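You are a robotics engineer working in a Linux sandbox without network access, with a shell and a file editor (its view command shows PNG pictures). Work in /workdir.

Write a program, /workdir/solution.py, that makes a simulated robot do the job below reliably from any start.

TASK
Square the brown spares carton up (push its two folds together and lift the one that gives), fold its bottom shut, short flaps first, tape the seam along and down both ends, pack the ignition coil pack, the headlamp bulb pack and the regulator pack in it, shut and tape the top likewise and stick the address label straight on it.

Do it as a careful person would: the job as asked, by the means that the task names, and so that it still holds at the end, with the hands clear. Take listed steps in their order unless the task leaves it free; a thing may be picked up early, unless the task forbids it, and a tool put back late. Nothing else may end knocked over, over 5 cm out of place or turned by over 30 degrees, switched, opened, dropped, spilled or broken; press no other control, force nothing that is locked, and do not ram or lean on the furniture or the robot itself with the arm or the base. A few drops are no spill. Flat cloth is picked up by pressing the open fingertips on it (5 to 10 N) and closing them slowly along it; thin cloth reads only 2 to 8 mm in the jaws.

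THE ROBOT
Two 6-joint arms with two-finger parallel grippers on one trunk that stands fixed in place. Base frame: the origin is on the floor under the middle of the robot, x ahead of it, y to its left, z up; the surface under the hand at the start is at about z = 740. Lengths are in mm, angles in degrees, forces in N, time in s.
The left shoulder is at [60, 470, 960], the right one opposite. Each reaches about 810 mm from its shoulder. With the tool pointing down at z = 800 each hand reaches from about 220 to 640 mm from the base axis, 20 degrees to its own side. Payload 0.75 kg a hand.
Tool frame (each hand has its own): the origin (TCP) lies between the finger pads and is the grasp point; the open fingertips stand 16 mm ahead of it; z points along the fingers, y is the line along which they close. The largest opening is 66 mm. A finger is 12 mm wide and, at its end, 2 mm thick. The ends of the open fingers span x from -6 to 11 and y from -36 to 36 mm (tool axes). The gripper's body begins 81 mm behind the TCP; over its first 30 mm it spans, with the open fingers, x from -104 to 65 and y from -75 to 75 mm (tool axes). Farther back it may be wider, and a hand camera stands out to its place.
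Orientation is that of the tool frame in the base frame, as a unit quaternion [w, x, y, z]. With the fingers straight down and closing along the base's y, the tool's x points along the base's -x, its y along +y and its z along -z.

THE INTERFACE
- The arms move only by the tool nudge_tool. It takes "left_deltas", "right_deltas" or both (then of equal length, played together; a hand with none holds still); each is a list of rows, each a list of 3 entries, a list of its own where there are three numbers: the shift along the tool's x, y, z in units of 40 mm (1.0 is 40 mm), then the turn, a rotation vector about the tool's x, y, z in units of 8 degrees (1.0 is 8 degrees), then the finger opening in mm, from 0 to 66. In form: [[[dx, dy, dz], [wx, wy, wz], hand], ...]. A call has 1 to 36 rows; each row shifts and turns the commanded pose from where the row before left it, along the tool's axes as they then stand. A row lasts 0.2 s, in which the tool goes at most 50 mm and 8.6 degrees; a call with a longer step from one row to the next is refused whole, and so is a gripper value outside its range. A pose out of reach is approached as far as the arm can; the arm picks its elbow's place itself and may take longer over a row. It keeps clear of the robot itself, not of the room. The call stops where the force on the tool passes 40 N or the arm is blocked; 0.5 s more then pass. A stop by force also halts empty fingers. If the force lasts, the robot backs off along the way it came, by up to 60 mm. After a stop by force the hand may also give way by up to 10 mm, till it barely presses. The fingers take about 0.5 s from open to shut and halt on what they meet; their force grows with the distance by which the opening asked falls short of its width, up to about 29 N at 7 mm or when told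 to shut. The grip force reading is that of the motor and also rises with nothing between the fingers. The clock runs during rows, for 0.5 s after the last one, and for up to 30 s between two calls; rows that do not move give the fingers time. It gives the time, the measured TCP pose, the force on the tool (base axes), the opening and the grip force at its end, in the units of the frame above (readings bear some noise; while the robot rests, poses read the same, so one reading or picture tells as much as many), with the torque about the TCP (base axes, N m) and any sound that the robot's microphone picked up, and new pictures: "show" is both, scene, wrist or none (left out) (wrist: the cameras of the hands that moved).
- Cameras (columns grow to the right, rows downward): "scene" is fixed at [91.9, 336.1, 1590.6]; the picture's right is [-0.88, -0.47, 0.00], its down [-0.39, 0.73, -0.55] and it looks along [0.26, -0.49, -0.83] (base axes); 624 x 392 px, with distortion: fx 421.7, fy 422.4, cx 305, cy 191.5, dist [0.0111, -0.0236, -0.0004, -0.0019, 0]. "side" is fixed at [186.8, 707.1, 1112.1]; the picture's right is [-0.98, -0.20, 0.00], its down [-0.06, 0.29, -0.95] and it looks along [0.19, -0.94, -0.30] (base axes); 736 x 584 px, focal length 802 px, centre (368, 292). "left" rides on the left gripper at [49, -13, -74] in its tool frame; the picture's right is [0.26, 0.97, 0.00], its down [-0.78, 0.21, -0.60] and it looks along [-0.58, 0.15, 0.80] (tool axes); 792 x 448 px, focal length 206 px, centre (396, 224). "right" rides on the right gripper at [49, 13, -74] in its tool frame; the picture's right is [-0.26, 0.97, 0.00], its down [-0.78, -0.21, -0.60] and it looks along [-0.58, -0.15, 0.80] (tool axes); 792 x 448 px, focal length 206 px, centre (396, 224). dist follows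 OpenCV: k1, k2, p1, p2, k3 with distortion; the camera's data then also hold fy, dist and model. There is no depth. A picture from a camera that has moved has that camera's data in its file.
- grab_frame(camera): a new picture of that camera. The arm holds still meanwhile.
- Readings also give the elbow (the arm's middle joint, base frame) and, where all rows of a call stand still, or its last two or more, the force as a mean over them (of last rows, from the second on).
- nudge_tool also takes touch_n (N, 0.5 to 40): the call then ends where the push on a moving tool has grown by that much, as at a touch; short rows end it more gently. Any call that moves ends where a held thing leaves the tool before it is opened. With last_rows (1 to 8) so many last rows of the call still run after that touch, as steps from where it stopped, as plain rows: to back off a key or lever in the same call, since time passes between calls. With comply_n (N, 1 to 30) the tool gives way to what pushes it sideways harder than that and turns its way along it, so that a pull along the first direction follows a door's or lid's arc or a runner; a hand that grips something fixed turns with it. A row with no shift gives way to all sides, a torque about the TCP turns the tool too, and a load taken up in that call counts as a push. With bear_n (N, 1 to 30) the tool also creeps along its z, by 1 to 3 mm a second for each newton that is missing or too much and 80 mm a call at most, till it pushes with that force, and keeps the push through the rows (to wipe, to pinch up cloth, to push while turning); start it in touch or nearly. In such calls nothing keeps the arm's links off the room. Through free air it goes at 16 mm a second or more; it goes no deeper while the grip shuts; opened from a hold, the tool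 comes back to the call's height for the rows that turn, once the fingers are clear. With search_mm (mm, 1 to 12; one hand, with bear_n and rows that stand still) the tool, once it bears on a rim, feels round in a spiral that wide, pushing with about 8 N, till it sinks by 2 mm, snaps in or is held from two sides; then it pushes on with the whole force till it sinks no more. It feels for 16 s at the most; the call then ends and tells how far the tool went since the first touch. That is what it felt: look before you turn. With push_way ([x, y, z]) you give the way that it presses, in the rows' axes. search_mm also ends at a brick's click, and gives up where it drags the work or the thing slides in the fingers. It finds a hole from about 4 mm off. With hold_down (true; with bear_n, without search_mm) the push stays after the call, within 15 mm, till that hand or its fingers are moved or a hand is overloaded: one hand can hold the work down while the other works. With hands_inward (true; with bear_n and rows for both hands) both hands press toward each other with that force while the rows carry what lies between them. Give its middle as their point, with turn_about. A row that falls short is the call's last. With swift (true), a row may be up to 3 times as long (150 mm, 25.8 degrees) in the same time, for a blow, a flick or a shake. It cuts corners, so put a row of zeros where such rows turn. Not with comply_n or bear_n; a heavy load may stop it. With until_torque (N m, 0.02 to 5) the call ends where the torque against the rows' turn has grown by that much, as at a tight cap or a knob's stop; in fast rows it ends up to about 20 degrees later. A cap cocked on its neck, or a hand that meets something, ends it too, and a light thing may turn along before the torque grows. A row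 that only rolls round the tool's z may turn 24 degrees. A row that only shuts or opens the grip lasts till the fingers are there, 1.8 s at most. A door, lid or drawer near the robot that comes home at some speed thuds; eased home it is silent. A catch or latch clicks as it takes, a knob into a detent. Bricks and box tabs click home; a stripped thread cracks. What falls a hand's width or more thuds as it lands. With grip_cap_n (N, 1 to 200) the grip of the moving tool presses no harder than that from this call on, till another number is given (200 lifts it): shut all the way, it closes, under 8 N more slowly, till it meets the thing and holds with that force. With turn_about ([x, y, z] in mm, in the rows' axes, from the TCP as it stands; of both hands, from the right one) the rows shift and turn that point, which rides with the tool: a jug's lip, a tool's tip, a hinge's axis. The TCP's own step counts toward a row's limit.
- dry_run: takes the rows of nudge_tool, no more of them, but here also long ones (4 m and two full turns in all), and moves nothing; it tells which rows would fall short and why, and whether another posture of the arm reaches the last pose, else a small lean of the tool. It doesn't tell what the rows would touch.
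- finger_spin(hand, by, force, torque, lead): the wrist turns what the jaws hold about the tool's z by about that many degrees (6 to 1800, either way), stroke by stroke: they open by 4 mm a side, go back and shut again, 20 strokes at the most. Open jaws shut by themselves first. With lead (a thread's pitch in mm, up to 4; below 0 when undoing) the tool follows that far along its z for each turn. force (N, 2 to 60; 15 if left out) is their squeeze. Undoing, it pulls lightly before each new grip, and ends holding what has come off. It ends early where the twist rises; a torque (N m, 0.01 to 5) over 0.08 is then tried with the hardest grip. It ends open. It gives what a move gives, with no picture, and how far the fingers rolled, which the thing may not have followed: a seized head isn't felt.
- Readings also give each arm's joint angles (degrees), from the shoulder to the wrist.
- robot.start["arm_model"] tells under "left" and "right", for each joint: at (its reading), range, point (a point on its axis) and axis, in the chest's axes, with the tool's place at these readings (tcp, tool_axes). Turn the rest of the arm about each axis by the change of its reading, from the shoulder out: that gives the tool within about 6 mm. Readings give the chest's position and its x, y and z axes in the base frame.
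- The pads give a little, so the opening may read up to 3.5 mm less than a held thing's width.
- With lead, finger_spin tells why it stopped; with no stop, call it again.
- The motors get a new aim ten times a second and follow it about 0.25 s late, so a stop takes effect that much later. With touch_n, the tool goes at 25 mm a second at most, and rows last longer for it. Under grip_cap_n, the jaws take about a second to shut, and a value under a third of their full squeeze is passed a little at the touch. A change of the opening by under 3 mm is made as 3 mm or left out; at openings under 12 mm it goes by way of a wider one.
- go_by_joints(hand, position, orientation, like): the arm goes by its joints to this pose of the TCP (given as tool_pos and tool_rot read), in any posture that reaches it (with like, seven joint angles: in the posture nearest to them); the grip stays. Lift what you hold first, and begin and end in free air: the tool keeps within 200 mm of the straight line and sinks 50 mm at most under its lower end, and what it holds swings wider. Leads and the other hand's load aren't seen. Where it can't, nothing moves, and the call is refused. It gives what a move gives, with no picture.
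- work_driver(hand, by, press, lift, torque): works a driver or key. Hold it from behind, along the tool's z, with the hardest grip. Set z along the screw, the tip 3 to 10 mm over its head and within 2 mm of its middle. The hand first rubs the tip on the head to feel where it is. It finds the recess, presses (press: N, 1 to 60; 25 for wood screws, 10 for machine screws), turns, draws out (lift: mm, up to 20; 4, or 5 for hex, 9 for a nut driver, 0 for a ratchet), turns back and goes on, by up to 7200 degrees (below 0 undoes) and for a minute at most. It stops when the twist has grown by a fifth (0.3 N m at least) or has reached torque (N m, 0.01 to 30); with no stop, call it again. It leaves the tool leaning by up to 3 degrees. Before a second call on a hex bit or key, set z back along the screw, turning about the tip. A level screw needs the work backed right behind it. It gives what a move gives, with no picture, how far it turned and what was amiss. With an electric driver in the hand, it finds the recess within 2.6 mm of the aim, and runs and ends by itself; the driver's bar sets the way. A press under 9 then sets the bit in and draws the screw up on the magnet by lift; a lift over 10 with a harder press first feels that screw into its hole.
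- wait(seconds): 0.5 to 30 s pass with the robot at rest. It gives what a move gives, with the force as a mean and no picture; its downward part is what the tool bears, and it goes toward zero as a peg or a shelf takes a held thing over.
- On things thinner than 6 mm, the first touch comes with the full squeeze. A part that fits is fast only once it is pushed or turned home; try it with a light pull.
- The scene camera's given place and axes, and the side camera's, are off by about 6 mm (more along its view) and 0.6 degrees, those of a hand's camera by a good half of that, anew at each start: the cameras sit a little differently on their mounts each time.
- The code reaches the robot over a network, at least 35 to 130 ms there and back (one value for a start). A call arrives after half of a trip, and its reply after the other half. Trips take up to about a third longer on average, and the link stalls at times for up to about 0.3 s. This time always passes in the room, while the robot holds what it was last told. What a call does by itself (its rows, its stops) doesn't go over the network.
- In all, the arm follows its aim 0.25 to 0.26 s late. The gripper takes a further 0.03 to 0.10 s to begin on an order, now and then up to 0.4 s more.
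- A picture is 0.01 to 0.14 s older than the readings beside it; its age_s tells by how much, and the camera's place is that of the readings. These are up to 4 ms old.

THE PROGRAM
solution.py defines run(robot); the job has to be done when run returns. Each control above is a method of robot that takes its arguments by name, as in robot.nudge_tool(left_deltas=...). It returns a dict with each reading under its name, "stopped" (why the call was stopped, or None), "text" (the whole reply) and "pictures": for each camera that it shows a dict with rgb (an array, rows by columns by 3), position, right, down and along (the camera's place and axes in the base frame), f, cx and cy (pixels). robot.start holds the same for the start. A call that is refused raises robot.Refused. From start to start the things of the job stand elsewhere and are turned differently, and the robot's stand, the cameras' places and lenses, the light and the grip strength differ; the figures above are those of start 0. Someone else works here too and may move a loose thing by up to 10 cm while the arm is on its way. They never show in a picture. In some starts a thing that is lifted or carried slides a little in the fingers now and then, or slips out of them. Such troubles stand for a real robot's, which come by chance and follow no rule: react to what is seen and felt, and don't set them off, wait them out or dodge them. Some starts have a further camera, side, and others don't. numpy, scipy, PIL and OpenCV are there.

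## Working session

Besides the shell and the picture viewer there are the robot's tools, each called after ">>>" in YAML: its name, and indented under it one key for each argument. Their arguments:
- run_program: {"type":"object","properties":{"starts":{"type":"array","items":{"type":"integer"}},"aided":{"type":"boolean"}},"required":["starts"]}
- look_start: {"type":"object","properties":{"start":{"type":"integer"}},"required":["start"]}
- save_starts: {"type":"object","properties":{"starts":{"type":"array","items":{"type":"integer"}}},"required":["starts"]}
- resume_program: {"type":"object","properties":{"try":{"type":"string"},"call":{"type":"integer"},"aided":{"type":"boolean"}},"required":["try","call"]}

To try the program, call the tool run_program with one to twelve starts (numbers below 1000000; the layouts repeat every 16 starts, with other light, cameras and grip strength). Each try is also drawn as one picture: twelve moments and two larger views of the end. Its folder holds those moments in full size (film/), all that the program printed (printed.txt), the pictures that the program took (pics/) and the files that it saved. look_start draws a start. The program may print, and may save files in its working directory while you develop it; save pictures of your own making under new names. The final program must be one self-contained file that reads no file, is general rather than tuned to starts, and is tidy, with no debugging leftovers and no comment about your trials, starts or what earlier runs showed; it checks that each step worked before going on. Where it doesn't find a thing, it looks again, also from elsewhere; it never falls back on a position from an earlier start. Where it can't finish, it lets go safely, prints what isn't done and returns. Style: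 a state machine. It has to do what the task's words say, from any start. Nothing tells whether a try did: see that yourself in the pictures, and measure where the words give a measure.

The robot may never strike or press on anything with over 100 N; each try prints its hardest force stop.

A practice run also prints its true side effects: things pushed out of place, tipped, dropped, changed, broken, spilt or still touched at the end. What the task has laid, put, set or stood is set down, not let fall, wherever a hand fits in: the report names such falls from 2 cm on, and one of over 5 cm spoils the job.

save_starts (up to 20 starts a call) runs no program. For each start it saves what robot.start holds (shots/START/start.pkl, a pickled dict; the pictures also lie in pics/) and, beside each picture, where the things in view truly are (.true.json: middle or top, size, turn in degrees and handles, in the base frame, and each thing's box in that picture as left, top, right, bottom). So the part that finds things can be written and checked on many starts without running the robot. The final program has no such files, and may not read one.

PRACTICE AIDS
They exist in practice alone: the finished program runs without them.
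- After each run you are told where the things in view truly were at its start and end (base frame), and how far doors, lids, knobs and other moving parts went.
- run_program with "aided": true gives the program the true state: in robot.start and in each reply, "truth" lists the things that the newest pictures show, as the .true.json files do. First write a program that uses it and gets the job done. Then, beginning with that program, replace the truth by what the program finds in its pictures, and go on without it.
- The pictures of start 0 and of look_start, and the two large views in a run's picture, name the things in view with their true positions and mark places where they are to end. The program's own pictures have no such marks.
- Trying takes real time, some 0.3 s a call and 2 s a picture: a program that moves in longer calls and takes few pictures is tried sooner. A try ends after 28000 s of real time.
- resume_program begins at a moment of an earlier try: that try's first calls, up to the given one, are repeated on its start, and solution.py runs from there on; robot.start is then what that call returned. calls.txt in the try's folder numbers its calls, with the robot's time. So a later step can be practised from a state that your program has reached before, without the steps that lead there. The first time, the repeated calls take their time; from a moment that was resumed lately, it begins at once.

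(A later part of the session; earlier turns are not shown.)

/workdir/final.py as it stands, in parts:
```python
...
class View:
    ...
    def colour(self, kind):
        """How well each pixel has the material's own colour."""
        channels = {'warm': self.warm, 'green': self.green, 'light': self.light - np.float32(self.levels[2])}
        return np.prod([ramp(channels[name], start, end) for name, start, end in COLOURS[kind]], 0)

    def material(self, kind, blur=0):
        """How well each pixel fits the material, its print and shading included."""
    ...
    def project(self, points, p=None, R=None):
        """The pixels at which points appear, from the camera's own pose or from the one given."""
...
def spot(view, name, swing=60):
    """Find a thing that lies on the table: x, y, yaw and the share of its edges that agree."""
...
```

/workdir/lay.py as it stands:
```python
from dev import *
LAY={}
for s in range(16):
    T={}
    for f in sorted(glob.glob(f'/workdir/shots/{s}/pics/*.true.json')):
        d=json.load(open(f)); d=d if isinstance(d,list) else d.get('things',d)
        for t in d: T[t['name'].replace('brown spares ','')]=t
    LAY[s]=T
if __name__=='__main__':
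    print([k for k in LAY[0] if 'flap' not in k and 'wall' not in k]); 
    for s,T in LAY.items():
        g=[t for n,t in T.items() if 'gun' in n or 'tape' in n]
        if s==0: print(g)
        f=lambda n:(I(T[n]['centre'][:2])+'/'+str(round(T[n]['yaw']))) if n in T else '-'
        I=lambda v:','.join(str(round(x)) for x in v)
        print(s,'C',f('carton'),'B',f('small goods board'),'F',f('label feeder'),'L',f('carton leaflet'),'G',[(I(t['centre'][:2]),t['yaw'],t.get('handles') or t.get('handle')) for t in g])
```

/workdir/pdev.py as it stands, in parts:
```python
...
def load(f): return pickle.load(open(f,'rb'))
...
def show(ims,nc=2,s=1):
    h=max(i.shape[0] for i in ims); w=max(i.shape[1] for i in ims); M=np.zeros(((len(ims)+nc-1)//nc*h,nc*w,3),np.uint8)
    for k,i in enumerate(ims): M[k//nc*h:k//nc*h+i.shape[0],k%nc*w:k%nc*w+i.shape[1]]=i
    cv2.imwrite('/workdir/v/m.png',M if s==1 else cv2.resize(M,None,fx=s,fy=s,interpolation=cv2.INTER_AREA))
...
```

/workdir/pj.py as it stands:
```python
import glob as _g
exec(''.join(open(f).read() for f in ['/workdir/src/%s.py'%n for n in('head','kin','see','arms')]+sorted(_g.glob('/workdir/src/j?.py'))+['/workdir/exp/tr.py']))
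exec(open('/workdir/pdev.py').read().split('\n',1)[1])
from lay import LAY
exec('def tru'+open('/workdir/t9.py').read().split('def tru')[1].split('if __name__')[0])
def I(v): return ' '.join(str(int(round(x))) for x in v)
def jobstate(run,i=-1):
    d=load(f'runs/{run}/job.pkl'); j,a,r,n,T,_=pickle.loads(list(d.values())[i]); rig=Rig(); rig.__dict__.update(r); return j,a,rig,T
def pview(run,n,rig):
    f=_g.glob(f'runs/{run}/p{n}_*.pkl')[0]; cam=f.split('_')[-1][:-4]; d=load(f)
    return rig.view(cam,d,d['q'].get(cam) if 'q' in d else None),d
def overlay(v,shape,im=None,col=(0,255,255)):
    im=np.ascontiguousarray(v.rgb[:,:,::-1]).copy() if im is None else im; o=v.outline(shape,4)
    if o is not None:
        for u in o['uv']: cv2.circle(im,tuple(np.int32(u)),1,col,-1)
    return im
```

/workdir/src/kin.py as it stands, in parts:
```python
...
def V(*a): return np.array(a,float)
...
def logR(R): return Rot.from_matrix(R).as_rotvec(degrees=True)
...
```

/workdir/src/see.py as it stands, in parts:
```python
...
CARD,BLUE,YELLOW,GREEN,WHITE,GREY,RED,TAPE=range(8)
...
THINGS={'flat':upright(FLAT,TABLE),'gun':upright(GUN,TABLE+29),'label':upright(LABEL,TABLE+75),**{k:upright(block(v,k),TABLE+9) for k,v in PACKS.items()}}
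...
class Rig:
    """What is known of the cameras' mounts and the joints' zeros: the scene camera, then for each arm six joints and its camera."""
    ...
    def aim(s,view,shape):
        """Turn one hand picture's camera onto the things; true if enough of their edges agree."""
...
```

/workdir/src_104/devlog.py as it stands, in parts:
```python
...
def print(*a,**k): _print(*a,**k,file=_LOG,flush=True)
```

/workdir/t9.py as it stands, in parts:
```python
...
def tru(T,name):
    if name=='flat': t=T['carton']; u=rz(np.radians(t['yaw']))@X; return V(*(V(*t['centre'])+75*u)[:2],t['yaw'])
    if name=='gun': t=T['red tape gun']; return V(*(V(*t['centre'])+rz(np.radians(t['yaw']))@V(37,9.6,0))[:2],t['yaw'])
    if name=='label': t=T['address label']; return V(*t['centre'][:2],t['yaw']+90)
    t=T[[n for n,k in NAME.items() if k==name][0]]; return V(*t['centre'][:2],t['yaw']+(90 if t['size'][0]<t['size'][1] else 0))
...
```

```bash
cd /workdir && ls runs/112_start37 | head -80 | tr '\n' ' '; echo; head -30 runs/112_start37/printed.txt | cut -c1-260; cat pdev.py | head -40; cat t9.py; ls shots
```

```text
calls.txt film film.png job.pkl log.txt p102_scene.pkl p103_left.pkl p104_right.pkl p10_left.pkl p113_scene.pkl p114_left.pkl p115_right.pkl p117_scene.pkl p118_left.pkl p119_right.pkl p11_right.pkl p129_scene.pkl p130_left.pkl p131_right.pkl p139_scene.pkl p13_left.pkl p140_left.pkl p141_right.pkl p14_right.pkl p153_scene.pkl p154_left.pkl p155_right.pkl p164_scene.pkl p165_left.pkl p166_right.pkl p178_scene.pkl p179_left.pkl p17_left.pkl p180_right.pkl p189_scene.pkl p18_right.pkl p190_left.pkl p191_right.pkl p203_scene.pkl p204_left.pkl p205_right.pkl p214_scene.pkl p215_left.pkl p216_right.pkl p23_scene.pkl p25_left.pkl p26_right.pkl p28_left.pkl p29_right.pkl p2_scene.pkl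 p31_left.pkl p32_right.pkl p34_left.pkl p35_right.pkl p38_left.pkl p39_right.pkl p44_scene.pkl p46_left.pkl p47_right.pkl p49_left.pkl p4_left.pkl p50_right.pkl p52_left.pkl p53_right.pkl p55_left.pkl p56_right.pkl p59_left.pkl p5_right.pkl p60_right.pkl p62_scene.pkl p63_left.pkl p64_right.pkl p68_scene.pkl p69_left.pkl p72_scene.pkl p73_left.pkl p74_right.pkl p7_left.pkl p89_scene.pkl p8_right.pkl 
exec(open('/workdir/src/head.py').read()+open('/workdir/src/kin.py').read()+open('/workdir/src/see.py').read()+open('/workdir/src/arms.py').read()+open('/workdir/exp/tr.py').read())
import json,glob
NAME={'ignition coil pack':BLUE,'headlamp bulb pack':YELLOW,'regulator pack':GREEN}
def load(f): return pickle.load(open(f,'rb'))
def truth(*ds): return {t['name'].replace('brown spares ',''):t for d in ds for t in d['truth']}
def tcarton(T):
    c,B,th=truthbox(T); a=lambda e:[T.get(f'carton {k} {e} flap',{}).get('now',0) for k in('front','back','left','right')]
    if th<5:
        u=rz(np.radians(T['carton']['yaw']))@X
        if 'carton back wall' in T: u=unit((V(*T['carton back wall']['centre'])-T['carton']['centre'])*[1,1,0]+u*100)
        c=V(*T['carton']['centre'][:2],746.1)+u*75; B=np.column_stack([u,Z,np.cross(u,Z)])
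    return carton(th,a('top'),a('bottom')).placed(c,B)
def tpacks(T):
    o=None
    for n,k in NAME.items():
        if n in T:
            t=T[n]; b=block(PACKS[k],k).placed(V(*t['centre'][:2],t['foot_top_z'][0]),rz(np.radians(t['yaw']+(90 if t['size'][0]<t['size'][1] else 0)))); o=b if o is None else o+b
    return o
def draw(v,o,found=None,k=2,box=None):
    im=cv2.resize(v.rgb[:,:,::-1].copy(),None,fx=k,fy=k,interpolation=cv2.INTER_CUBIC)
    for i,u in enumerate(o['uv']):
        cv2.circle(im,tuple(int(x) for x in u*k),1,(255,0,255) if o['rim'][i] else (255,255,0),-1)
        if found is not None and found[1][i]>.3: cv2.circle(im,tuple(int(x) for x in found[0][i]*k),1,(0,255,0),-1)
    if box: a=(o['uv'].min(0)-15).clip(0)*k; im=im[int(a[1]):int(a[1])+box[1],int(a[0]):int(a[0])+box[0]]
    return im
def show(ims,nc=2,s=1):
    h=max(i.shape[0] for i in ims); w=max(i.shape[1] for i in ims); M=np.zeros(((len(ims)+nc-1)//nc*h,nc*w,3),np.uint8)
    for k,i in enumerate(ims): M[k//nc*h:k//nc*h+i.shape[0],k%nc*w:k%nc*w+i.shape[1]]=i
    cv2.imwrite('/workdir/v/m.png',M if s==1 else cv2.resize(M,None,fx=s,fy=s,interpolation=cv2.INTER_AREA))
def campose(v,S,ang=7,spread=(10,10,10,4,4,4)):
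    o=v.outline(S,8); P=S.points(o['box'],o['local']); i=o['rim']; best=(-9,None)
    g=np.arange(-ang,ang+.1,1.); G=np.stack(np.meshgrid(g,g,g),-1).reshape(-1,3); Rs=Rot.from_rotvec(G,degrees=True).as_matrix()
    uv=np.array([v.project(P[i],R=v.R@r) for r in Rs]); sc=0
    for k in set(o['kind']):
        j=o['kind'][i]==k
        if j.any():
            m=cv2.GaussianBlur(v.maps[k],(0,0),2); sc=sc+np.nan_to_num(lookup(m,uv[:,j]-o['n'][i][j]*4)-lookup(m,uv[:,j]+o['n'][i][j]*4)).sum(1)
    p0,R0=v.p,v.R; x=np.r_[0,0,0,G[sc.argmax()]]
    for reach in(10,7,5,3,3):
        v.p,v.R=p0+x[:3],R0@rv(x[3:]); o=v.outline(S); uv,w=v.find(o,reach); P=S.points(o['box'],o['local'])
from pdev import *
from lay import LAY
import sys
def tru(T,name):
    if name=='flat': t=T['carton']; u=rz(np.radians(t['yaw']))@X; return V(*(V(*t['centre'])+75*u)[:2],t['yaw'])
    if name=='gun': t=T['red tape gun']; return V(*(V(*t['centre'])+rz(np.radians(t['yaw']))@V(37,9.6,0))[:2],t['yaw'])
    if name=='label': t=T['address label']; return V(*t['centre'][:2],t['yaw']+90)
    t=T[[n for n,k in NAME.items() if k==name][0]]; return V(*t['centre'][:2],t['yaw']+(90 if t['size'][0]<t['size'][1] else 0))
if __name__=='__main__':
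  ims=[]
  for s in range(16):
    v=View(load(f'shots/{s}/start.pkl')['pictures']['scene']); row=[]; S=None; t0=time.time()
    for name in THINGS:
        x,sh=spot(v,name); m=THINGS[name](x); S=m if S is None else S+m
        try: e=x-tru(LAY[s],name); e[2]=(e[2]+90)%180-90; row.append(f'{name}:{e[0]:.0f},{e[1]:.0f},{e[2]:.0f}({sh:.2f})')
        except KeyError: row.append(f'{name}:[{x[0]:.0f},{x[1]:.0f},{x[2]:.0f}]({sh:.2f})')
    print(s,*row,round(time.time()-t0,1)); ims.append(draw(v,v.outline(S,3),None,1))
  show(ims,4,.64)
0
1
10
11
12
13
14
15
2
3
4
5
6
7
8
9
```

```bash
cd /workdir && head -12 runs/112_start37/log.txt | cut -c1-260; cat > s1.py <<'E'
from pj import *
import sys
run=sys.argv[1]; ns=[int(a) for a in sys.argv[2].split(',')] if len(sys.argv)>2 else [2,4,5,7,8,10,11,13,14,17,18]
rig=Rig(); views=[pview(run,n,rig)[0] for n in ns]; scene=views[0]
print([np.round(v.levels,2).tolist() for v in views])
seen={n:spot(scene,n) for n in THINGS}; print({n:(I(x),round(s,2)) for n,(x,s) in seen.items()})
places={n:x for n,(x,s) in seen.items() if s>.45}
S=None
for n in places: S=THINGS[n](places[n]) if S is None else S+THINGS[n](places[n])
ims=[]
for v in views[1:]:
    im=overlay(v,S,col=(0,0,255)); R0=v.R; ok=rig.aim(v,S); print(v.name,ok,np.round(logR(R0.T@v.R),1)); ims.append(overlay(v,S,im))
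show(ims[1::2]+[overlay(scene,S)],2,.9)
E
python3 s1.py 112_start37
```

```text
== survey call 0 t=0 real=0
   cal flat:469 -195 -85 gun:497 -447 19 label:586 213 -8 1:402 262 -6 2:347 160 84 3:435 150 84 | 86 59 75 84 22 66 9 56 11 69 9 | q 0 0 0 -1 -2 2 , 0 2 -1 -2 1 0
survey: the pictures do not agree
== recover call 16 t=36 real=70
== survey call 21 t=52 real=81
   cal flat:468 -195 -85 gun:495 -445 18 label:586 212 -8 1:403 261 -6 2:347 159 84 3:435 150 84 | 85 58 26 76 24 66 33 58 32 69 36 | q 0 0 0 -1 -2 2 , 0 0 0 -1 0 0
survey: the pictures do not agree
== recover call 37 t=92 real=132
== survey call 42 t=106 real=143
   cal flat:463 -199 -85 gun:488 -451 18 label:584 207 -9 1:402 259 -7 2:344 157 83 3:433 147 83 | 86 59 79 82 72 64 47 56 46 71 39 | q 1 0 0 -1 -2 2 , 0 1 0 -1 1 0
== draw_near call 58 t=146 real=195
goal [ 405.  -179.   -91.4] 9.997296322250085
[[0.36, 0.06, 5.16], [0.45, 0.07, 4.87], [0.43, 0.08, 5.11], [0.45, 0.07, 4.88], [0.43, 0.07, 5.07], [0.44, 0.07, 4.92], [0.4, 0.07, 5.04], [0.48, 0.07, 4.85], [0.4, 0.07, 5.07], [0.44, 0.07, 4.82], [0.38, 0.07, 5.18]]
{'flat': ('485 -180 -84', np.float64(0.72)), 'gun': ('510 -426 18', np.float64(0.71)), 'label': ('599 226 -8', np.float64(0.96)), 1: ('415 274 -6', np.float64(0.96)), 2: ('360 172 84', np.float64(0.75)), 3: ('448 163 84', np.float64(1.0))}
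left False [-0.4  0.5 -2.3]
right True [-3.  -0.  -2.3]
left True [-0.2  2.3 -0.4]
right False [ 4.2  5.8 -2.1]
left True [-1.9 -1.2 -1.5]
right False [ 3.   1.  -1.3]
left True [-1.   3.   0.9]
right False [ 2.  -8.  -4.8]
left True [-1.7  2.6 -0.3]
right False [-1.8  1.3  1.8]
```

View /workdir/v/m.png

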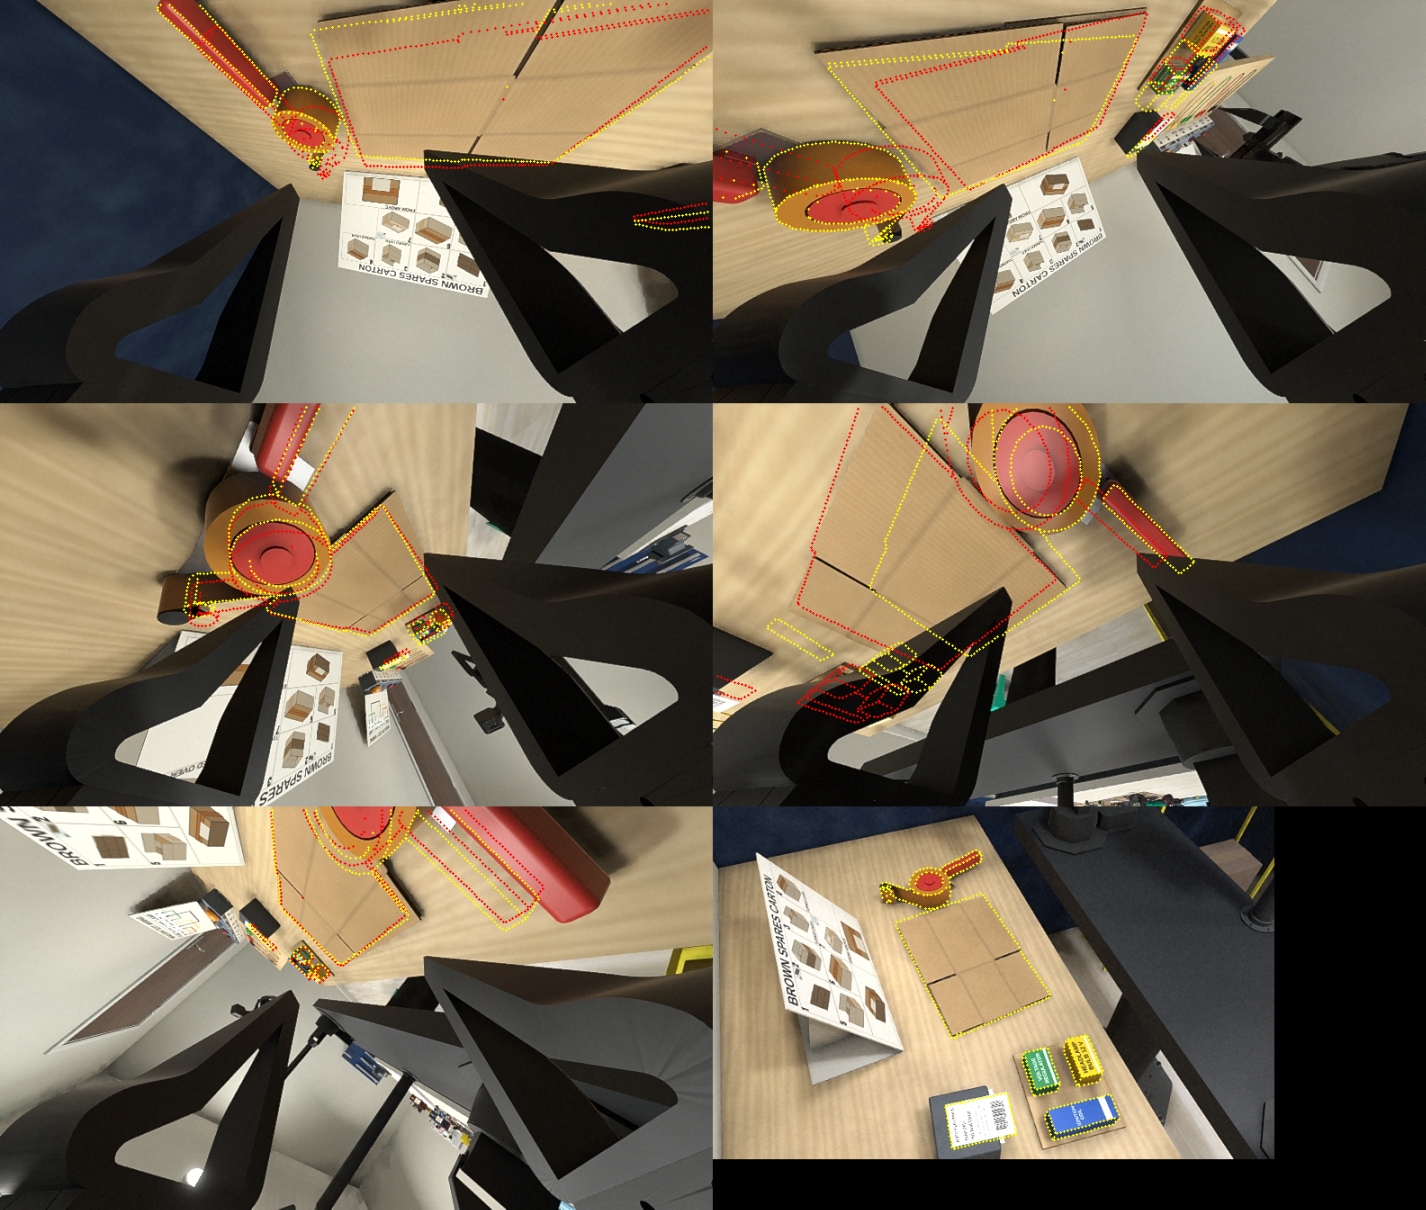

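>>> save_starts:
  starts: [32,33,34,35,36,37,38,39,40,41,42,43,200,201,202,203,204,205,206,207]

```text
shots/32: start.pkl, pics/000_scene.true.json, pics/000_right.true.json, pics/000_left.true.json, pics/000_side.true.json
shots/33: start.pkl, pics/000_scene.true.json, pics/000_right.true.json, pics/000_left.true.json, pics/000_side.true.json
shots/34: start.pkl, pics/000_scene.true.json, pics/000_right.true.json, pics/000_left.true.json, pics/000_side.true.json
shots/35: start.pkl, pics/000_scene.true.json, pics/000_right.true.json, pics/000_left.true.json, pics/000_side.true.json
shots/36: start.pkl, pics/000_scene.true.json, pics/000_right.true.json, pics/000_left.true.json, pics/000_side.true.json
shots/37: start.pkl, pics/000_scene.true.json, pics/000_right.true.json, pics/000_left.true.json, pics/000_side.true.json
shots/38: start.pkl, pics/000_scene.true.json, pics/000_right.true.json, pics/000_left.true.json, pics/000_side.true.json
shots/39: start.pkl, pics/000_scene.true.json, pics/000_right.true.json, pics/000_left.true.json, pics/000_side.true.json
shots/40: start.pkl, pics/000_scene.true.json, pics/000_right.true.json, pics/000_left.true.json, pics/000_side.true.json
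shots/41: start.pkl, pics/000_scene.true.json, pics/000_right.true.json, pics/000_left.true.json, pics/000_side.true.json
shots/42: start.pkl, pics/000_scene.true.json, pics/000_right.true.json, pics/000_left.true.json, pics/000_side.true.json
shots/43: start.pkl, pics/000_scene.true.json, pics/000_right.true.json, pics/000_left.true.json, pics/000_side.true.json
shots/200: start.pkl, pics/000_scene.true.json, pics/000_right.true.json, pics/000_left.true.json, pics/000_side.true.json
shots/201: start.pkl, pics/000_scene.true.json, pics/000_right.true.json, pics/000_left.true.json, pics/000_side.true.json
shots/202: start.pkl, pics/000_scene.true.json, pics/000_right.true.json, pics/000_left.true.json, pics/000_side.true.json
shots/203: start.pkl, pics/000_scene.true.json, pics/000_right.true.json, pics/000_left.true.json, pics/000_side.true.json
shots/204: start.pkl, pics/000_scene.true.json, pics/000_right.true.json, pics/000_left.true.json, pics/000_side.true.json
shots/205: start.pkl, pics/000_scene.true.json, pics/000_right.true.json, pics/000_left.true.json, pics/000_side.true.json
shots/206: start.pkl, pics/000_scene.true.json, pics/000_right.true.json, pics/000_left.true.json, pics/000_side.true.json
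shots/207: start.pkl, pics/000_scene.true.json, pics/000_right.true.json, pics/000_left.true.json, pics/000_side.true.json
```

```bash
cd /workdir && cat > s2.py <<'E'
from pj import *
import json,sys
def TR(s):
    T={}
    for f in glob.glob(f'shots/{s}/pics/*.true.json'):
        d=json.load(open(f)); d=d if isinstance(d,list) else d.get('things') or list(d.values())[0]
        for t in d: T[t['name'].replace('brown spares ','')]=t
    return T
if __name__=='__main__':
  for s in [int(a) for a in sys.argv[1:]]:
    T=TR(s); row=[]
    for n in THINGS:
        try: row.append(f'{n}:{I(tru(T,n))}')
        except KeyError: row.append(f'{n}:-')
    print(s,*row)
E
python3 s2.py 0 32 1 33 5 37 8 40 200 9 201; for i in 32 33 34 35 36 37 38 39 40 41 42 43; do echo -n "$i "; grep '  cal' runs/112_start$i/log.txt | tail -1 | cut -c1-200; done
```

```text
0 flat:387 -225 -90 gun:- label:506 120 0 1:332 198 0 2:287 90 -90 3:377 90 -90
32 flat:387 -225 -90 gun:- label:506 120 0 1:332 198 0 2:287 90 -90 3:377 90 -90
1 flat:423 -220 -103 gun:- label:546 183 -4 1:372 278 6 2:339 166 -84 3:429 176 -84
33 flat:423 -219 -103 gun:- label:545 183 -4 1:372 278 6 2:339 166 -84 3:429 176 -84
5 flat:464 -196 -85 gun:- label:582 211 -8 1:398 261 -6 2:342 158 -96 3:431 149 -96
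37 flat:464 -196 -85 gun:- label:582 211 -8 1:398 261 -6 2:342 158 -96 3:431 149 -96
8 flat:382 -275 -93 gun:- label:508 98 -25 1:346 240 -7 2:288 138 -97 3:378 127 -97
40 flat:382 -275 -93 gun:- label:508 98 -25 1:346 239 -7 2:288 138 -97 3:378 127 -97
200 flat:382 -275 -93 gun:- label:508 98 -25 1:346 239 -7 2:288 138 -97 3:378 127 -97
9 flat:501 -224 -80 gun:496 -519 7 label:590 92 -1 1:393 215 -8 2:333 115 -98 3:422 102 -98
201 flat:501 -224 -80 gun:- label:590 92 -1 1:393 215 -8 2:333 115 -98 3:422 102 -98
32    cal flat:387 -225 -90 gun:453 -533 11 label:503 121 0 1:329 198 0 2:284 90 90 3:375 90 -90 | 88 77 62 80 58 48 62 60 53 89 65 | q -1 0 0 2 1 -1 , 2 0 0 -4 -1 -2
33    cal flat:432 -220 -103 gun:541 -477 20 label:549 185 -4 1:375 280 7 2:343 168 -83 3:228 112 -53 | 78 47 84 72 71 62 69 54 63 87 72 | q 1 0 0 -2 -2 2 , 0 1 -1 -1 -2 0
34    cal flat:401 -175 -97 gun:505 -506 16 label:587 199 -28 1:392 220 -2 2:343 113 88 3:432 109 88 | 89 73 83 83 72 63 70 60 68 82 80 | q 0 0 1 1 -1 0 , 1 1 -1 -1 1 3
35    cal flat:443 -213 -85 gun:474 -535 7 label:592 172 7 1:384 249 0 2:339 141 -90 3:429 142 -90 | 84 70 71 82 60 69 66 61 55 82 56 | q 0 0 0 0 0 2 , 0 0 0 1 -2 1
36    cal flat:434 -131 -81 gun:458 -429 13 label:534 222 -21 1:370 331 -14 2:301 237 77 3:388 215 76 | 85 57 73 62 66 52 64 26 61 67 71 | q 2 0 0 -9 0 3 , 1 1 -1 0 -1 -1
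37    cal flat:463 -199 -85 gun:488 -451 18 label:584 207 -9 1:402 259 -7 2:344 157 83 3:433 147 83 | 86 59 79 82 72 64 47 56 46 71 39 | q 1 0 0 -1 -2 2 , 0 1 0 -1 1 0
38    cal flat:378 -180 -110 gun:481 -509 31 label:489 206 16 1:328 244 0 2:283 136 -90 3:373 136 90 | 76 63 76 87 62 60 55 51 65 77 72 | q 0 0 0 0 1 0 , 1 0 0 -5 1 1
39    cal flat:444 -200 -86 gun:490 -441 36 label:582 185 27 1:333 194 82 2:434 136 -7 3:445 225 -7 | 81 60 78 74 70 76 63 52 64 79 72 | q -1 0 0 2 2 0 , 0 0 1 1 0 1
40    cal flat:386 -271 -93 gun:464 -514 18 label:508 103 -24 1:345 241 -6 2:289 140 -96 3:365 160 85 | 75 67 77 74 72 44 62 66 50 73 54 | q -2 0 0 4 1 1 , -1 1 -1 5 -1 0
41    cal flat:509 -222 -79 gun:506 -517 8 label:595 95 0 1:397 216 -8 2:339 115 82 3:429 103 83 | 87 55 67 75 72 49 64 58 43 77 69 | q -1 0 -1 2 0 -2 , 0 1 -1 2 -2 4
42    cal flat:468 -287 -94 gun:524 -556 12 label:568 107 10 1:374 107 14 2:358 -8 -76 3:444 14 -75 | 86 63 67 84 70 66 47 79 55 88 70 | q -1 0 0 3 -2 -1 , 2 1 0 -6 0 -1
43    cal flat:372 -253 -99 label:538 100 6 1:341 223 -3 2:290 117 87 3:380 112 -93 gun:444 -575 19 | 88 75 75 87 51 59 53 64 55 84 50 | q 0 0 0 1 -1 2 , 0 0 0 1 -2 -1
```

```bash
cd /workdir && cat > s3.py <<'E'
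from pj import *
import sys
ims=[]
for run in sys.argv[1:]:
    rig=Rig(); scene=pview(run,2,rig)[0]; seen={n:spot(scene,n) for n in THINGS}; print(run,np.round(scene.levels,2),{n:(I(x),round(float(s),2)) for n,(x,s) in seen.items()})
    S=None
    for n,(x,_) in seen.items(): S=THINGS[n](x) if S is None else S+THINGS[n](x)
    im=overlay(scene,S)[150:392,230:560]; g=(np.clip(scene.colour(GREEN),0,1)*255).astype(np.uint8)[150:392,230:560]
    ims+=[cv2.resize(i,None,fx=2,fy=2,interpolation=cv2.INTER_CUBIC) for i in (im,cv2.cvtColor(g,cv2.COLOR_GRAY2BGR))]
show(ims,2)
E
python3 s3.py 112_start40 112_start33
```

```text
112_start40 [0.3 0.1 5.1] {'flat': ('384 -283 -93', 0.91), 'gun': ('460 -526 18', 0.64), 'label': ('509 82 -25', 0.99), 1: ('346 226 -7', 0.73), 2: ('291 121 -92', 0.67), 3: ('366 143 84', 0.45)}
112_start33 [0.4 0.1 5. ] {'flat': ('433 -220 -102', 0.88), 'gun': ('540 -476 19', 0.69), 'label': ('558 174 -4', 0.92), 1: ('384 273 7', 0.71), 2: ('352 161 -80', 0.62), 3: ('237 108 -50', 0.52)}
```

View /workdir/v/m.png

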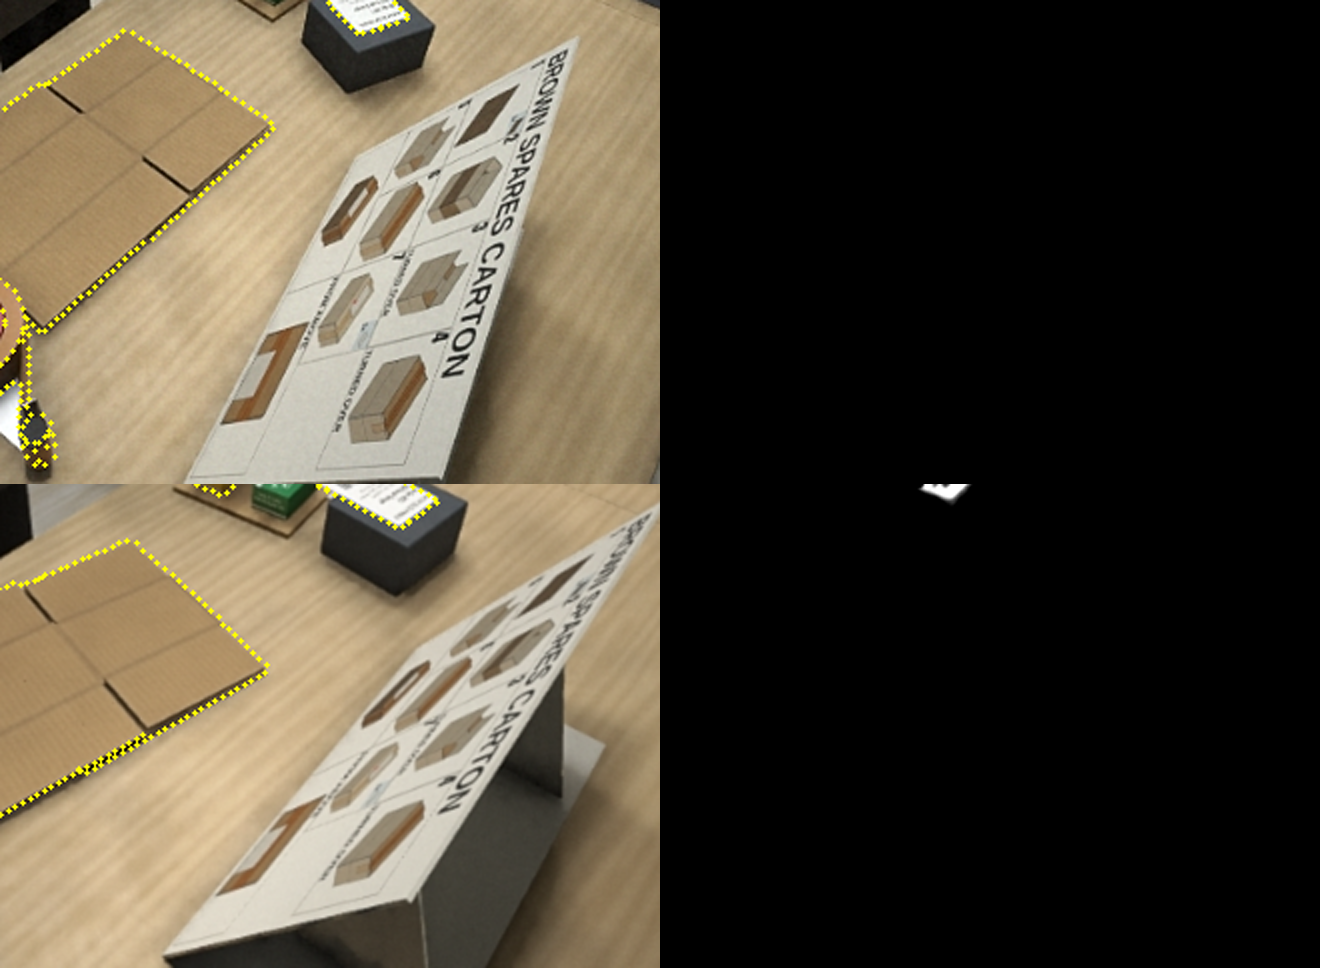

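```bash
cd /workdir && cat > s3.py <<'E'
from pj import *
import sys
ims=[]
for run in sys.argv[1:]:
    rig=Rig(); scene=pview(run,2,rig)[0]; seen={n:spot(scene,n) for n in THINGS}
    S=None
    for n,(x,_) in seen.items(): S=THINGS[n](x) if S is None else S+THINGS[n](x)
    u,v=scene.project(V(330,160,780)).astype(int); a,b=max(0,u-100),max(0,v-60); c=(slice(b,b+120),slice(a,a+200))
    im=overlay(scene,S)[c]; g=(np.clip(scene.colour(GREEN),0,1)*255).astype(np.uint8)[c]; m=(np.clip(scene.material(GREEN),0,1)*255).astype(np.uint8)[c]
    ims+=[cv2.resize(i,None,fx=2.4,fy=2.4,interpolation=cv2.INTER_CUBIC) for i in (im,cv2.cvtColor(g,cv2.COLOR_GRAY2BGR),cv2.cvtColor(m,cv2.COLOR_GRAY2BGR))]
show(ims,3)
E
python3 s3.py 112_start40 112_start33
```

```text
(no output)
```

View /workdir/v/m.png

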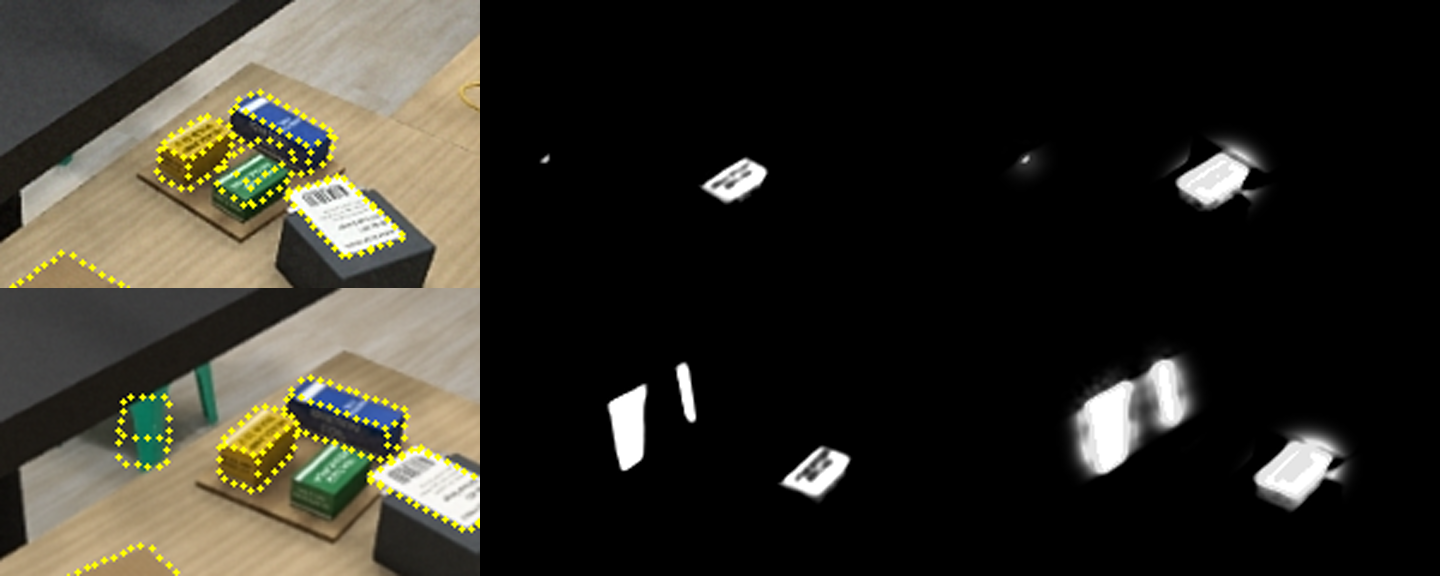

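```bash
cd /workdir && cp -r src src_117 && cat src/j6.py && grep -n "spot(\|patch(" src/j*.py | cut -c1-200
```

```text
AHEAD={BLUE:18,YELLOW:0,GREEN:0}; SLOTS=((-31,747),(25,747),(-3,792))
TABLE_TOP=Shape([(V(500,0,TABLE-20),np.eye(3),V(600,1200,20),GREY)])
class Pack:
    """A pack as it lies: x holds its middle's x and y, its yaw, its middle's height, its pitch and its roll."""
    def __init__(s,kind,size,x): s.kind,s.size,s.x=kind,size,x
    def at(s,x): return Pack(s.kind,s.size,x)
    def resting(s,x,level): return s.at(V(*x[:3],level+s.size[2]/2,0,0))
    def reversed(s): return s.at(s.x*[1,1,1,1,-1,-1]+[0,0,180,0,0,0])
    def pose(s): return s.x[[0,1,3]],turn(Z,s.x[2])@turn(Y,s.x[4])@turn(X,s.x[5])
    def shape(s): return Shape([(*s.pose(),s.size/2,s.kind)])
    def stowing_hold(s): return V(20,AHEAD[s.kind],13)
    def grasp(s,hold,up=0,push=None):
        """Waypoint of a hand; hold is its tilt and how far ahead of the middle and how deep its fingertips are."""
        c,R=s.pose(); return tip(c+R@V(hold[1],0,s.size[2]/2-hold[2]+up),R@tilted(X,hold[0]))+(None,push)
    def in_hand(s,hold):
        """The held pack in the tool frame."""
        G=tilted(X,hold[0]).T; return block(s.size,s.kind).placed(Z*16-G@V(hold[1],0,s.size[2]-hold[2]),G)
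    def room(s,hand,hold,things):
        """The least of the joints' slack and the hand's clearance on the way down to the pack."""
        poses=[s.grasp(hold,up) for up in(60,30,0)]; room=min(slack(hand,poses),spare_reach(hand,*poses[0][:2])-4)
        return room if room<5 else min(room,clearance(things,[w[:2]+(s.size[1]+10,) for w in poses]))
def tumbled_pack(views,kind,near):
    """Search all the ways in which a pack could lie near a place for the one that best covers its colour."""
    gains=[]
    for view in views:
        own=view.material(kind); hidden=np.max([view.dark]+[view.colour(k) for k in PACKS if k!=kind],0)
        gain=own-.5*(1-own)*(1-hidden); gains.append(cv2.resize(gain,None,fx=.5,fy=.5,interpolation=cv2.INTER_AREA)/(own.sum()/4+100))
    def misfit(x,size):
        c,R=Pack(kind,size,x).pose(); corners=c+CORNERS*size/2@R.T; total=abs(corners[:,2].min()-TABLE-5)/400
        for view,gain in zip(views,gains):
            mask=cv2.fillConvexPoly(np.zeros(gain.shape,np.uint8),cv2.convexHull(np.int32(view.project(corners)*8-8)),1,8,4)
            total-=gain[mask>0].sum()
        return total
    bounds=[(near[0]-50,near[0]+50),(near[1]-50,near[1]+50),(-100,100),(TABLE+15,TABLE+85),(-50,50),(-45,45)]
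    found=[(differential_evolution(misfit,bounds,(size,),maxiter=50,popsize=10,seed=0,polish=False),size) for size in(PACKS[kind],PACKS[kind][[0,2,1]])]
    best,size=min(found,key=lambda f:f[0].fun); return Pack(kind,size,best.x)
class Packing:
    """Putting the packs into the carton."""
    def level(s,x): return TABLE+9*(BOARD(s.places['board']).distance(V(x[0],x[1],TABLE+1)[None])<0)
    def around(s,pack):
        """What stands round a pack."""
        things=STAND+TABLE_TOP+upright(FEEDER,TABLE)(s.places['label'])+THINGS['label'](s.places['label'])+upright(block((227,157,178),CARD),TABLE)(s.places['box'])
        return sum((other.shape() for other in s.unpacked if other.kind!=pack.kind),things+THINGS['gun'](s.places['gun']))
    def grasps(s,hand,pack,holds):
        """Room, pack and hold of each way in which the hand could take the pack, the roomiest first."""
        things=s.around(pack); ways=[(way.room(hand,hold,things),way,hold) for hold in holds for way in(pack,pack.reversed())]
        return sorted((way for way in ways if way[0]>4),key=lambda way:-way[0])
    def relay(s,hand,pack):
        """The hand's best grasp and the place to which it can bring the pack for the right hand to stow."""
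        things=s.around(pack); board=BOARD(s.places['board']); plans=[]
        first=(s.grasps(hand,pack,[V(tilt,0,20) for tilt in(15,25,35)]) or s.grasps(hand,pack,[V(tilt,ahead,14) for tilt in range(-15,46,10) for ahead in(0,-18,18)]))[:6]
        for y in(V(a,b,yaw) for a in range(290,500,20) for b in range(-130,171,20) for yaw in range(-160,180,20) if first):
            z=s.level(y); goal=pack.resting(y,z); hold=pack.stowing_hold()
            if spare_reach('right',*goal.grasp(hold,60)[:2])<8: continue
            outline=goal.shape().edges(); middle=upright(block((50,pack.size[1],1),pack.kind),TABLE)(y).corners(); outline[:,2]=np.maximum(outline[:,2],TABLE+20)
            if outline[:,0].min()<265 or (board.distance(outline*[1,1,0]+Z*TABLE)<6 if z==TABLE else any(s.level(p)==TABLE for p in middle)): continue
            room=min(things.distance(outline)-4,goal.room('right',hold,things),15)
            if room>4: plans+=[(min(room,g[0]+4,way.room(hand,g[2],things))-norm(y[:2]-pack.x[:2])/200,*g[1:],way) for g in first for way in(goal,goal.reversed())]
        best=max(plans,key=lambda plan:plan[0],default=(0,))
        if best[0]>1.5: print('relay',hand,round(best[0]),I(best[1].x),best[2],I(best[3].x)); return best[1:]
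    def pick(s,hand,pack,hold):
        """Look again from above, then take the pack and lift it; false if it has been moved."""
        A=s.arms; other='left' if hand=='right' else 'right'; s.unpacked=[pack]+[p for p in s.unpacked if p.kind!=pack.kind]
        A.play({hand:A.over(hand,*pack.grasp(hold,60)[:2],940,min(66,pack.size[1]+16)),other:A.over(other,*fk(other,PARKS[0]),940)})
        flat=not pack.x[4:].any(); moved=(lambda x:pack.resting(x,s.level(x))) if flat else pack.at
        x=s.locate('pack',lambda x:moved(x).shape(),[pack.x[:3] if flat else pack.x],(8,8,6) if flat else(8,8,6,4,4,4),('scene',hand),pack.pose()[0],940)
        s.unpacked[0]=seen=moved(x); s.tell('k0',('scene',hand))
        if norm(seen.x[:2]-pack.x[:2])>12 or abs(seen.x[2]-pack.x[2])>10: return False
        A.approach(**{hand:[seen.grasp(hold,up) for up in(40,hold[2]+8,5,0)]}); A.grip(hand,0,12); s.tell()
        if abs(A.opening(hand)+1.5-pack.size[1])>4.5: raise Trouble('the pack is not in the fingers')
        A.carry(hand,1.2,pack.in_hand(hold).corners()); A.shift(hand,Z*60,15); return True
    def find_held(s,hand,pack,hold):
        """How the pack now sits in the fingers."""
        view=s.view(hand); pose=s.arms.pose(hand)
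        fits=[fit([view],lambda x:pack.in_hand(x).placed(*pose),hold+d,(6,6,4),(10,7,4,3)) for d in(O,X*8,-X*8,Y*8,-Y*8,-Z*6)]
        seen,_,share=fits[0] if fits[0][2]>.48 else max(fits,key=lambda f:f[2])
        print('   held',s.robot.n,np.round(seen,1),round(share,2))
        return seen if share>.3 else hold
    def set_down(s,hand,goal,hold):
        A=s.arms; A.path(hand,[goal.grasp(hold,5),goal.grasp(hold,-1,-Z*3)],4,free=()); s.tell('k2',('scene',hand))
        A.carry(hand); A.grip(hand,goal.size[1]+9,200,2)
    def pack(s):
        """Take the next pack: the flattest one last, and with the right hand if it can; else a hand passes one on."""
        if not s.unpacked: s.tick('packing'); return 'spread'
        order=sorted(s.unpacked,key=lambda pack:(pack.x[3]<TABLE+40,pack.kind))
        for pack in order:
            if (pack.kind!=GREEN or len(order)==1) and (ways:=s.grasps('right',pack,[pack.stowing_hold()])): return 'stow' if s.pick('right',*ways[0][1:]) else 'pack'
            for hand in SIDE:
                if plan:=s.relay(hand,pack): return s.pass_on(hand,*plan)
        raise Trouble('no hand can get at a pack')
    def pass_on(s,hand,pack,hold,goal):
        A=s.arms
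        if s.pick(hand,pack,hold):
            A.play({hand:A.over(hand,*goal.grasp(hold,25)[:2],max([TABLE+54]+[p.shape().corners()[:,2].max() for p in s.unpacked[1:]])+14)}); hold=s.find_held(hand,pack,hold); s.set_down(hand,goal,hold)
            A.path(hand,[goal.grasp(hold,60,O)],15); s.unpacked[0]=goal
        return 'pack'
    def over_carton(s,rim,pack,along,hold,level):
        """Waypoint of the right hand, more upright than it will set the pack down, so that its camera passes the flap."""
        return pack.resting(V(*rim.at(max(along,-15),17-AHEAD[pack.kind],0)[:2],rim.yaw+90),level).grasp(hold-X*8,0,O)
    def in_carton(s,kind):
        """Whether the right hand, which is over the carton, sees the pack in it."""
        rim=Rim(s.places['box'],s.end); seen=s.view('right').shows(kind,np.array([rim.at(a,b,-40) for a in range(-100,101,5) for b in range(-70,71,5)]))
        print('   inside',round(seen.mean(),3)); return seen.mean()>.02
    def stow(s):
        """Lower the pack into its place in the carton."""
        A=s.arms; h='right'; pack=s.unpacked[0]; along,z=SLOTS[-len(s.unpacked)]; hold=pack.stowing_hold(); rim=Rim(s.places['box'],s.end); old=rim.c
        entry=lambda level:s.over_carton(rim,pack,along,hold,level)
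        A.play({h:A.over(h,*entry(945)[:2],930)}); hold=s.find_held(h,pack,hold); rim=s.find_box(3); s.tell('k1',('scene',h))
        if norm(rim.c-old)>25: return 'stow'
        hold=np.clip(hold,pack.stowing_hold()-(3,10,9),pack.stowing_hold()+(4,7,3)); goal=pack.resting(V(*rim.at(along,23-AHEAD[pack.kind],0)[:2],rim.yaw+90),z)
        A.approach(right=[entry(935),entry(900)]); A.path(h,[entry(870)],15); A.path(h,[entry(z+45)],10,free=()); s.tell('k3',('scene','side'))
        A.path(h,[goal.grasp(hold,20)],8,3,free=()); s.set_down(h,goal,hold)
        A.path(h,[goal.grasp(hold,20,O),entry(z+45),entry(945)],12,3,free=()); s.tell('k4',('scene',h))
        if not s.in_carton(pack.kind): raise Trouble('the pack is not in the carton')
        s.unpacked.pop(0); return 'pack'
    def find_pack(s):
        """After a mishap: find the pack in the carton or on the table, however it lies, and see where the others now are."""
        A=s.arms; pack=s.unpacked[0]; rim=Rim(s.places['box'],s.end)
        A.play({'left':A.over('left',*fk('left',PARKS[0]),940,66),'right':A.over('right',*s.over_carton(rim,pack,0,pack.stowing_hold(),945)[:2],940,66)})
        if s.in_carton(pack.kind): s.unpacked.pop(0); return 'pack'
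        views,near=s.look_round(lambda scene:patch(scene,pack.kind,60,TABLE+35,PACK_AREA),940); pack=tumbled_pack(views,pack.kind,near); others=[]
        for other in s.unpacked[1:]:
            make=lambda x:other.resting(x,s.level(x)).shape()+pack.shape(); x,_,share=fit(views,make,search(views,make,other.x[:3],24,4,24,6),(8,8,6))
            others.append(other.resting(x,s.level(x)) if share>.4 else other)
        x,_,share=fit(views,lambda x:sum((other.shape() for other in others),pack.at(x).shape()),pack.x,(6,6,6,6,6,6),(8,6,4,3))
        print('tumbled',I(pack.x),'>',I(x),pack.size,round(share,2),[I(o.x[:3]) for o in others])
        if share<.35: raise Trouble('the pack is not to be seen')
        flat=pack.resting(x,s.level(x)); s.unpacked=[flat if np.abs(flat.x-x).max()<4 else pack.at(x)]+others; return 'pack'
src/j1.py:55:        seen={n:spot(scene,n) for n in THINGS}; places={n:x for n,(x,share) in seen.items() if share>.45}
src/j1.py:61:                x,_,share=max((fit(views,THINGS[n],spot(v,n)[0],(8,8,6)) for v in views[::1+(n=='flat')]),key=lambda f:f[2]*(f[1][:2].max()<2))
src/j2.py:111:        views,middle=s.look_round(lambda scene:patch(scene,CARD,250,TABLE+60,(280,600,-450,50)),1000); found=[]
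src/j4.py:33:        s.park(HEIGHT[s.end]+130); x,share=spot(s.view('scene'),'gun',180)
src/j6.py:122:        views,near=s.look_round(lambda scene:patch(scene,pack.kind,60,TABLE+35,PACK_AREA),940); pack=tumbled_pack(views,pack.kind,near); others=[]
```

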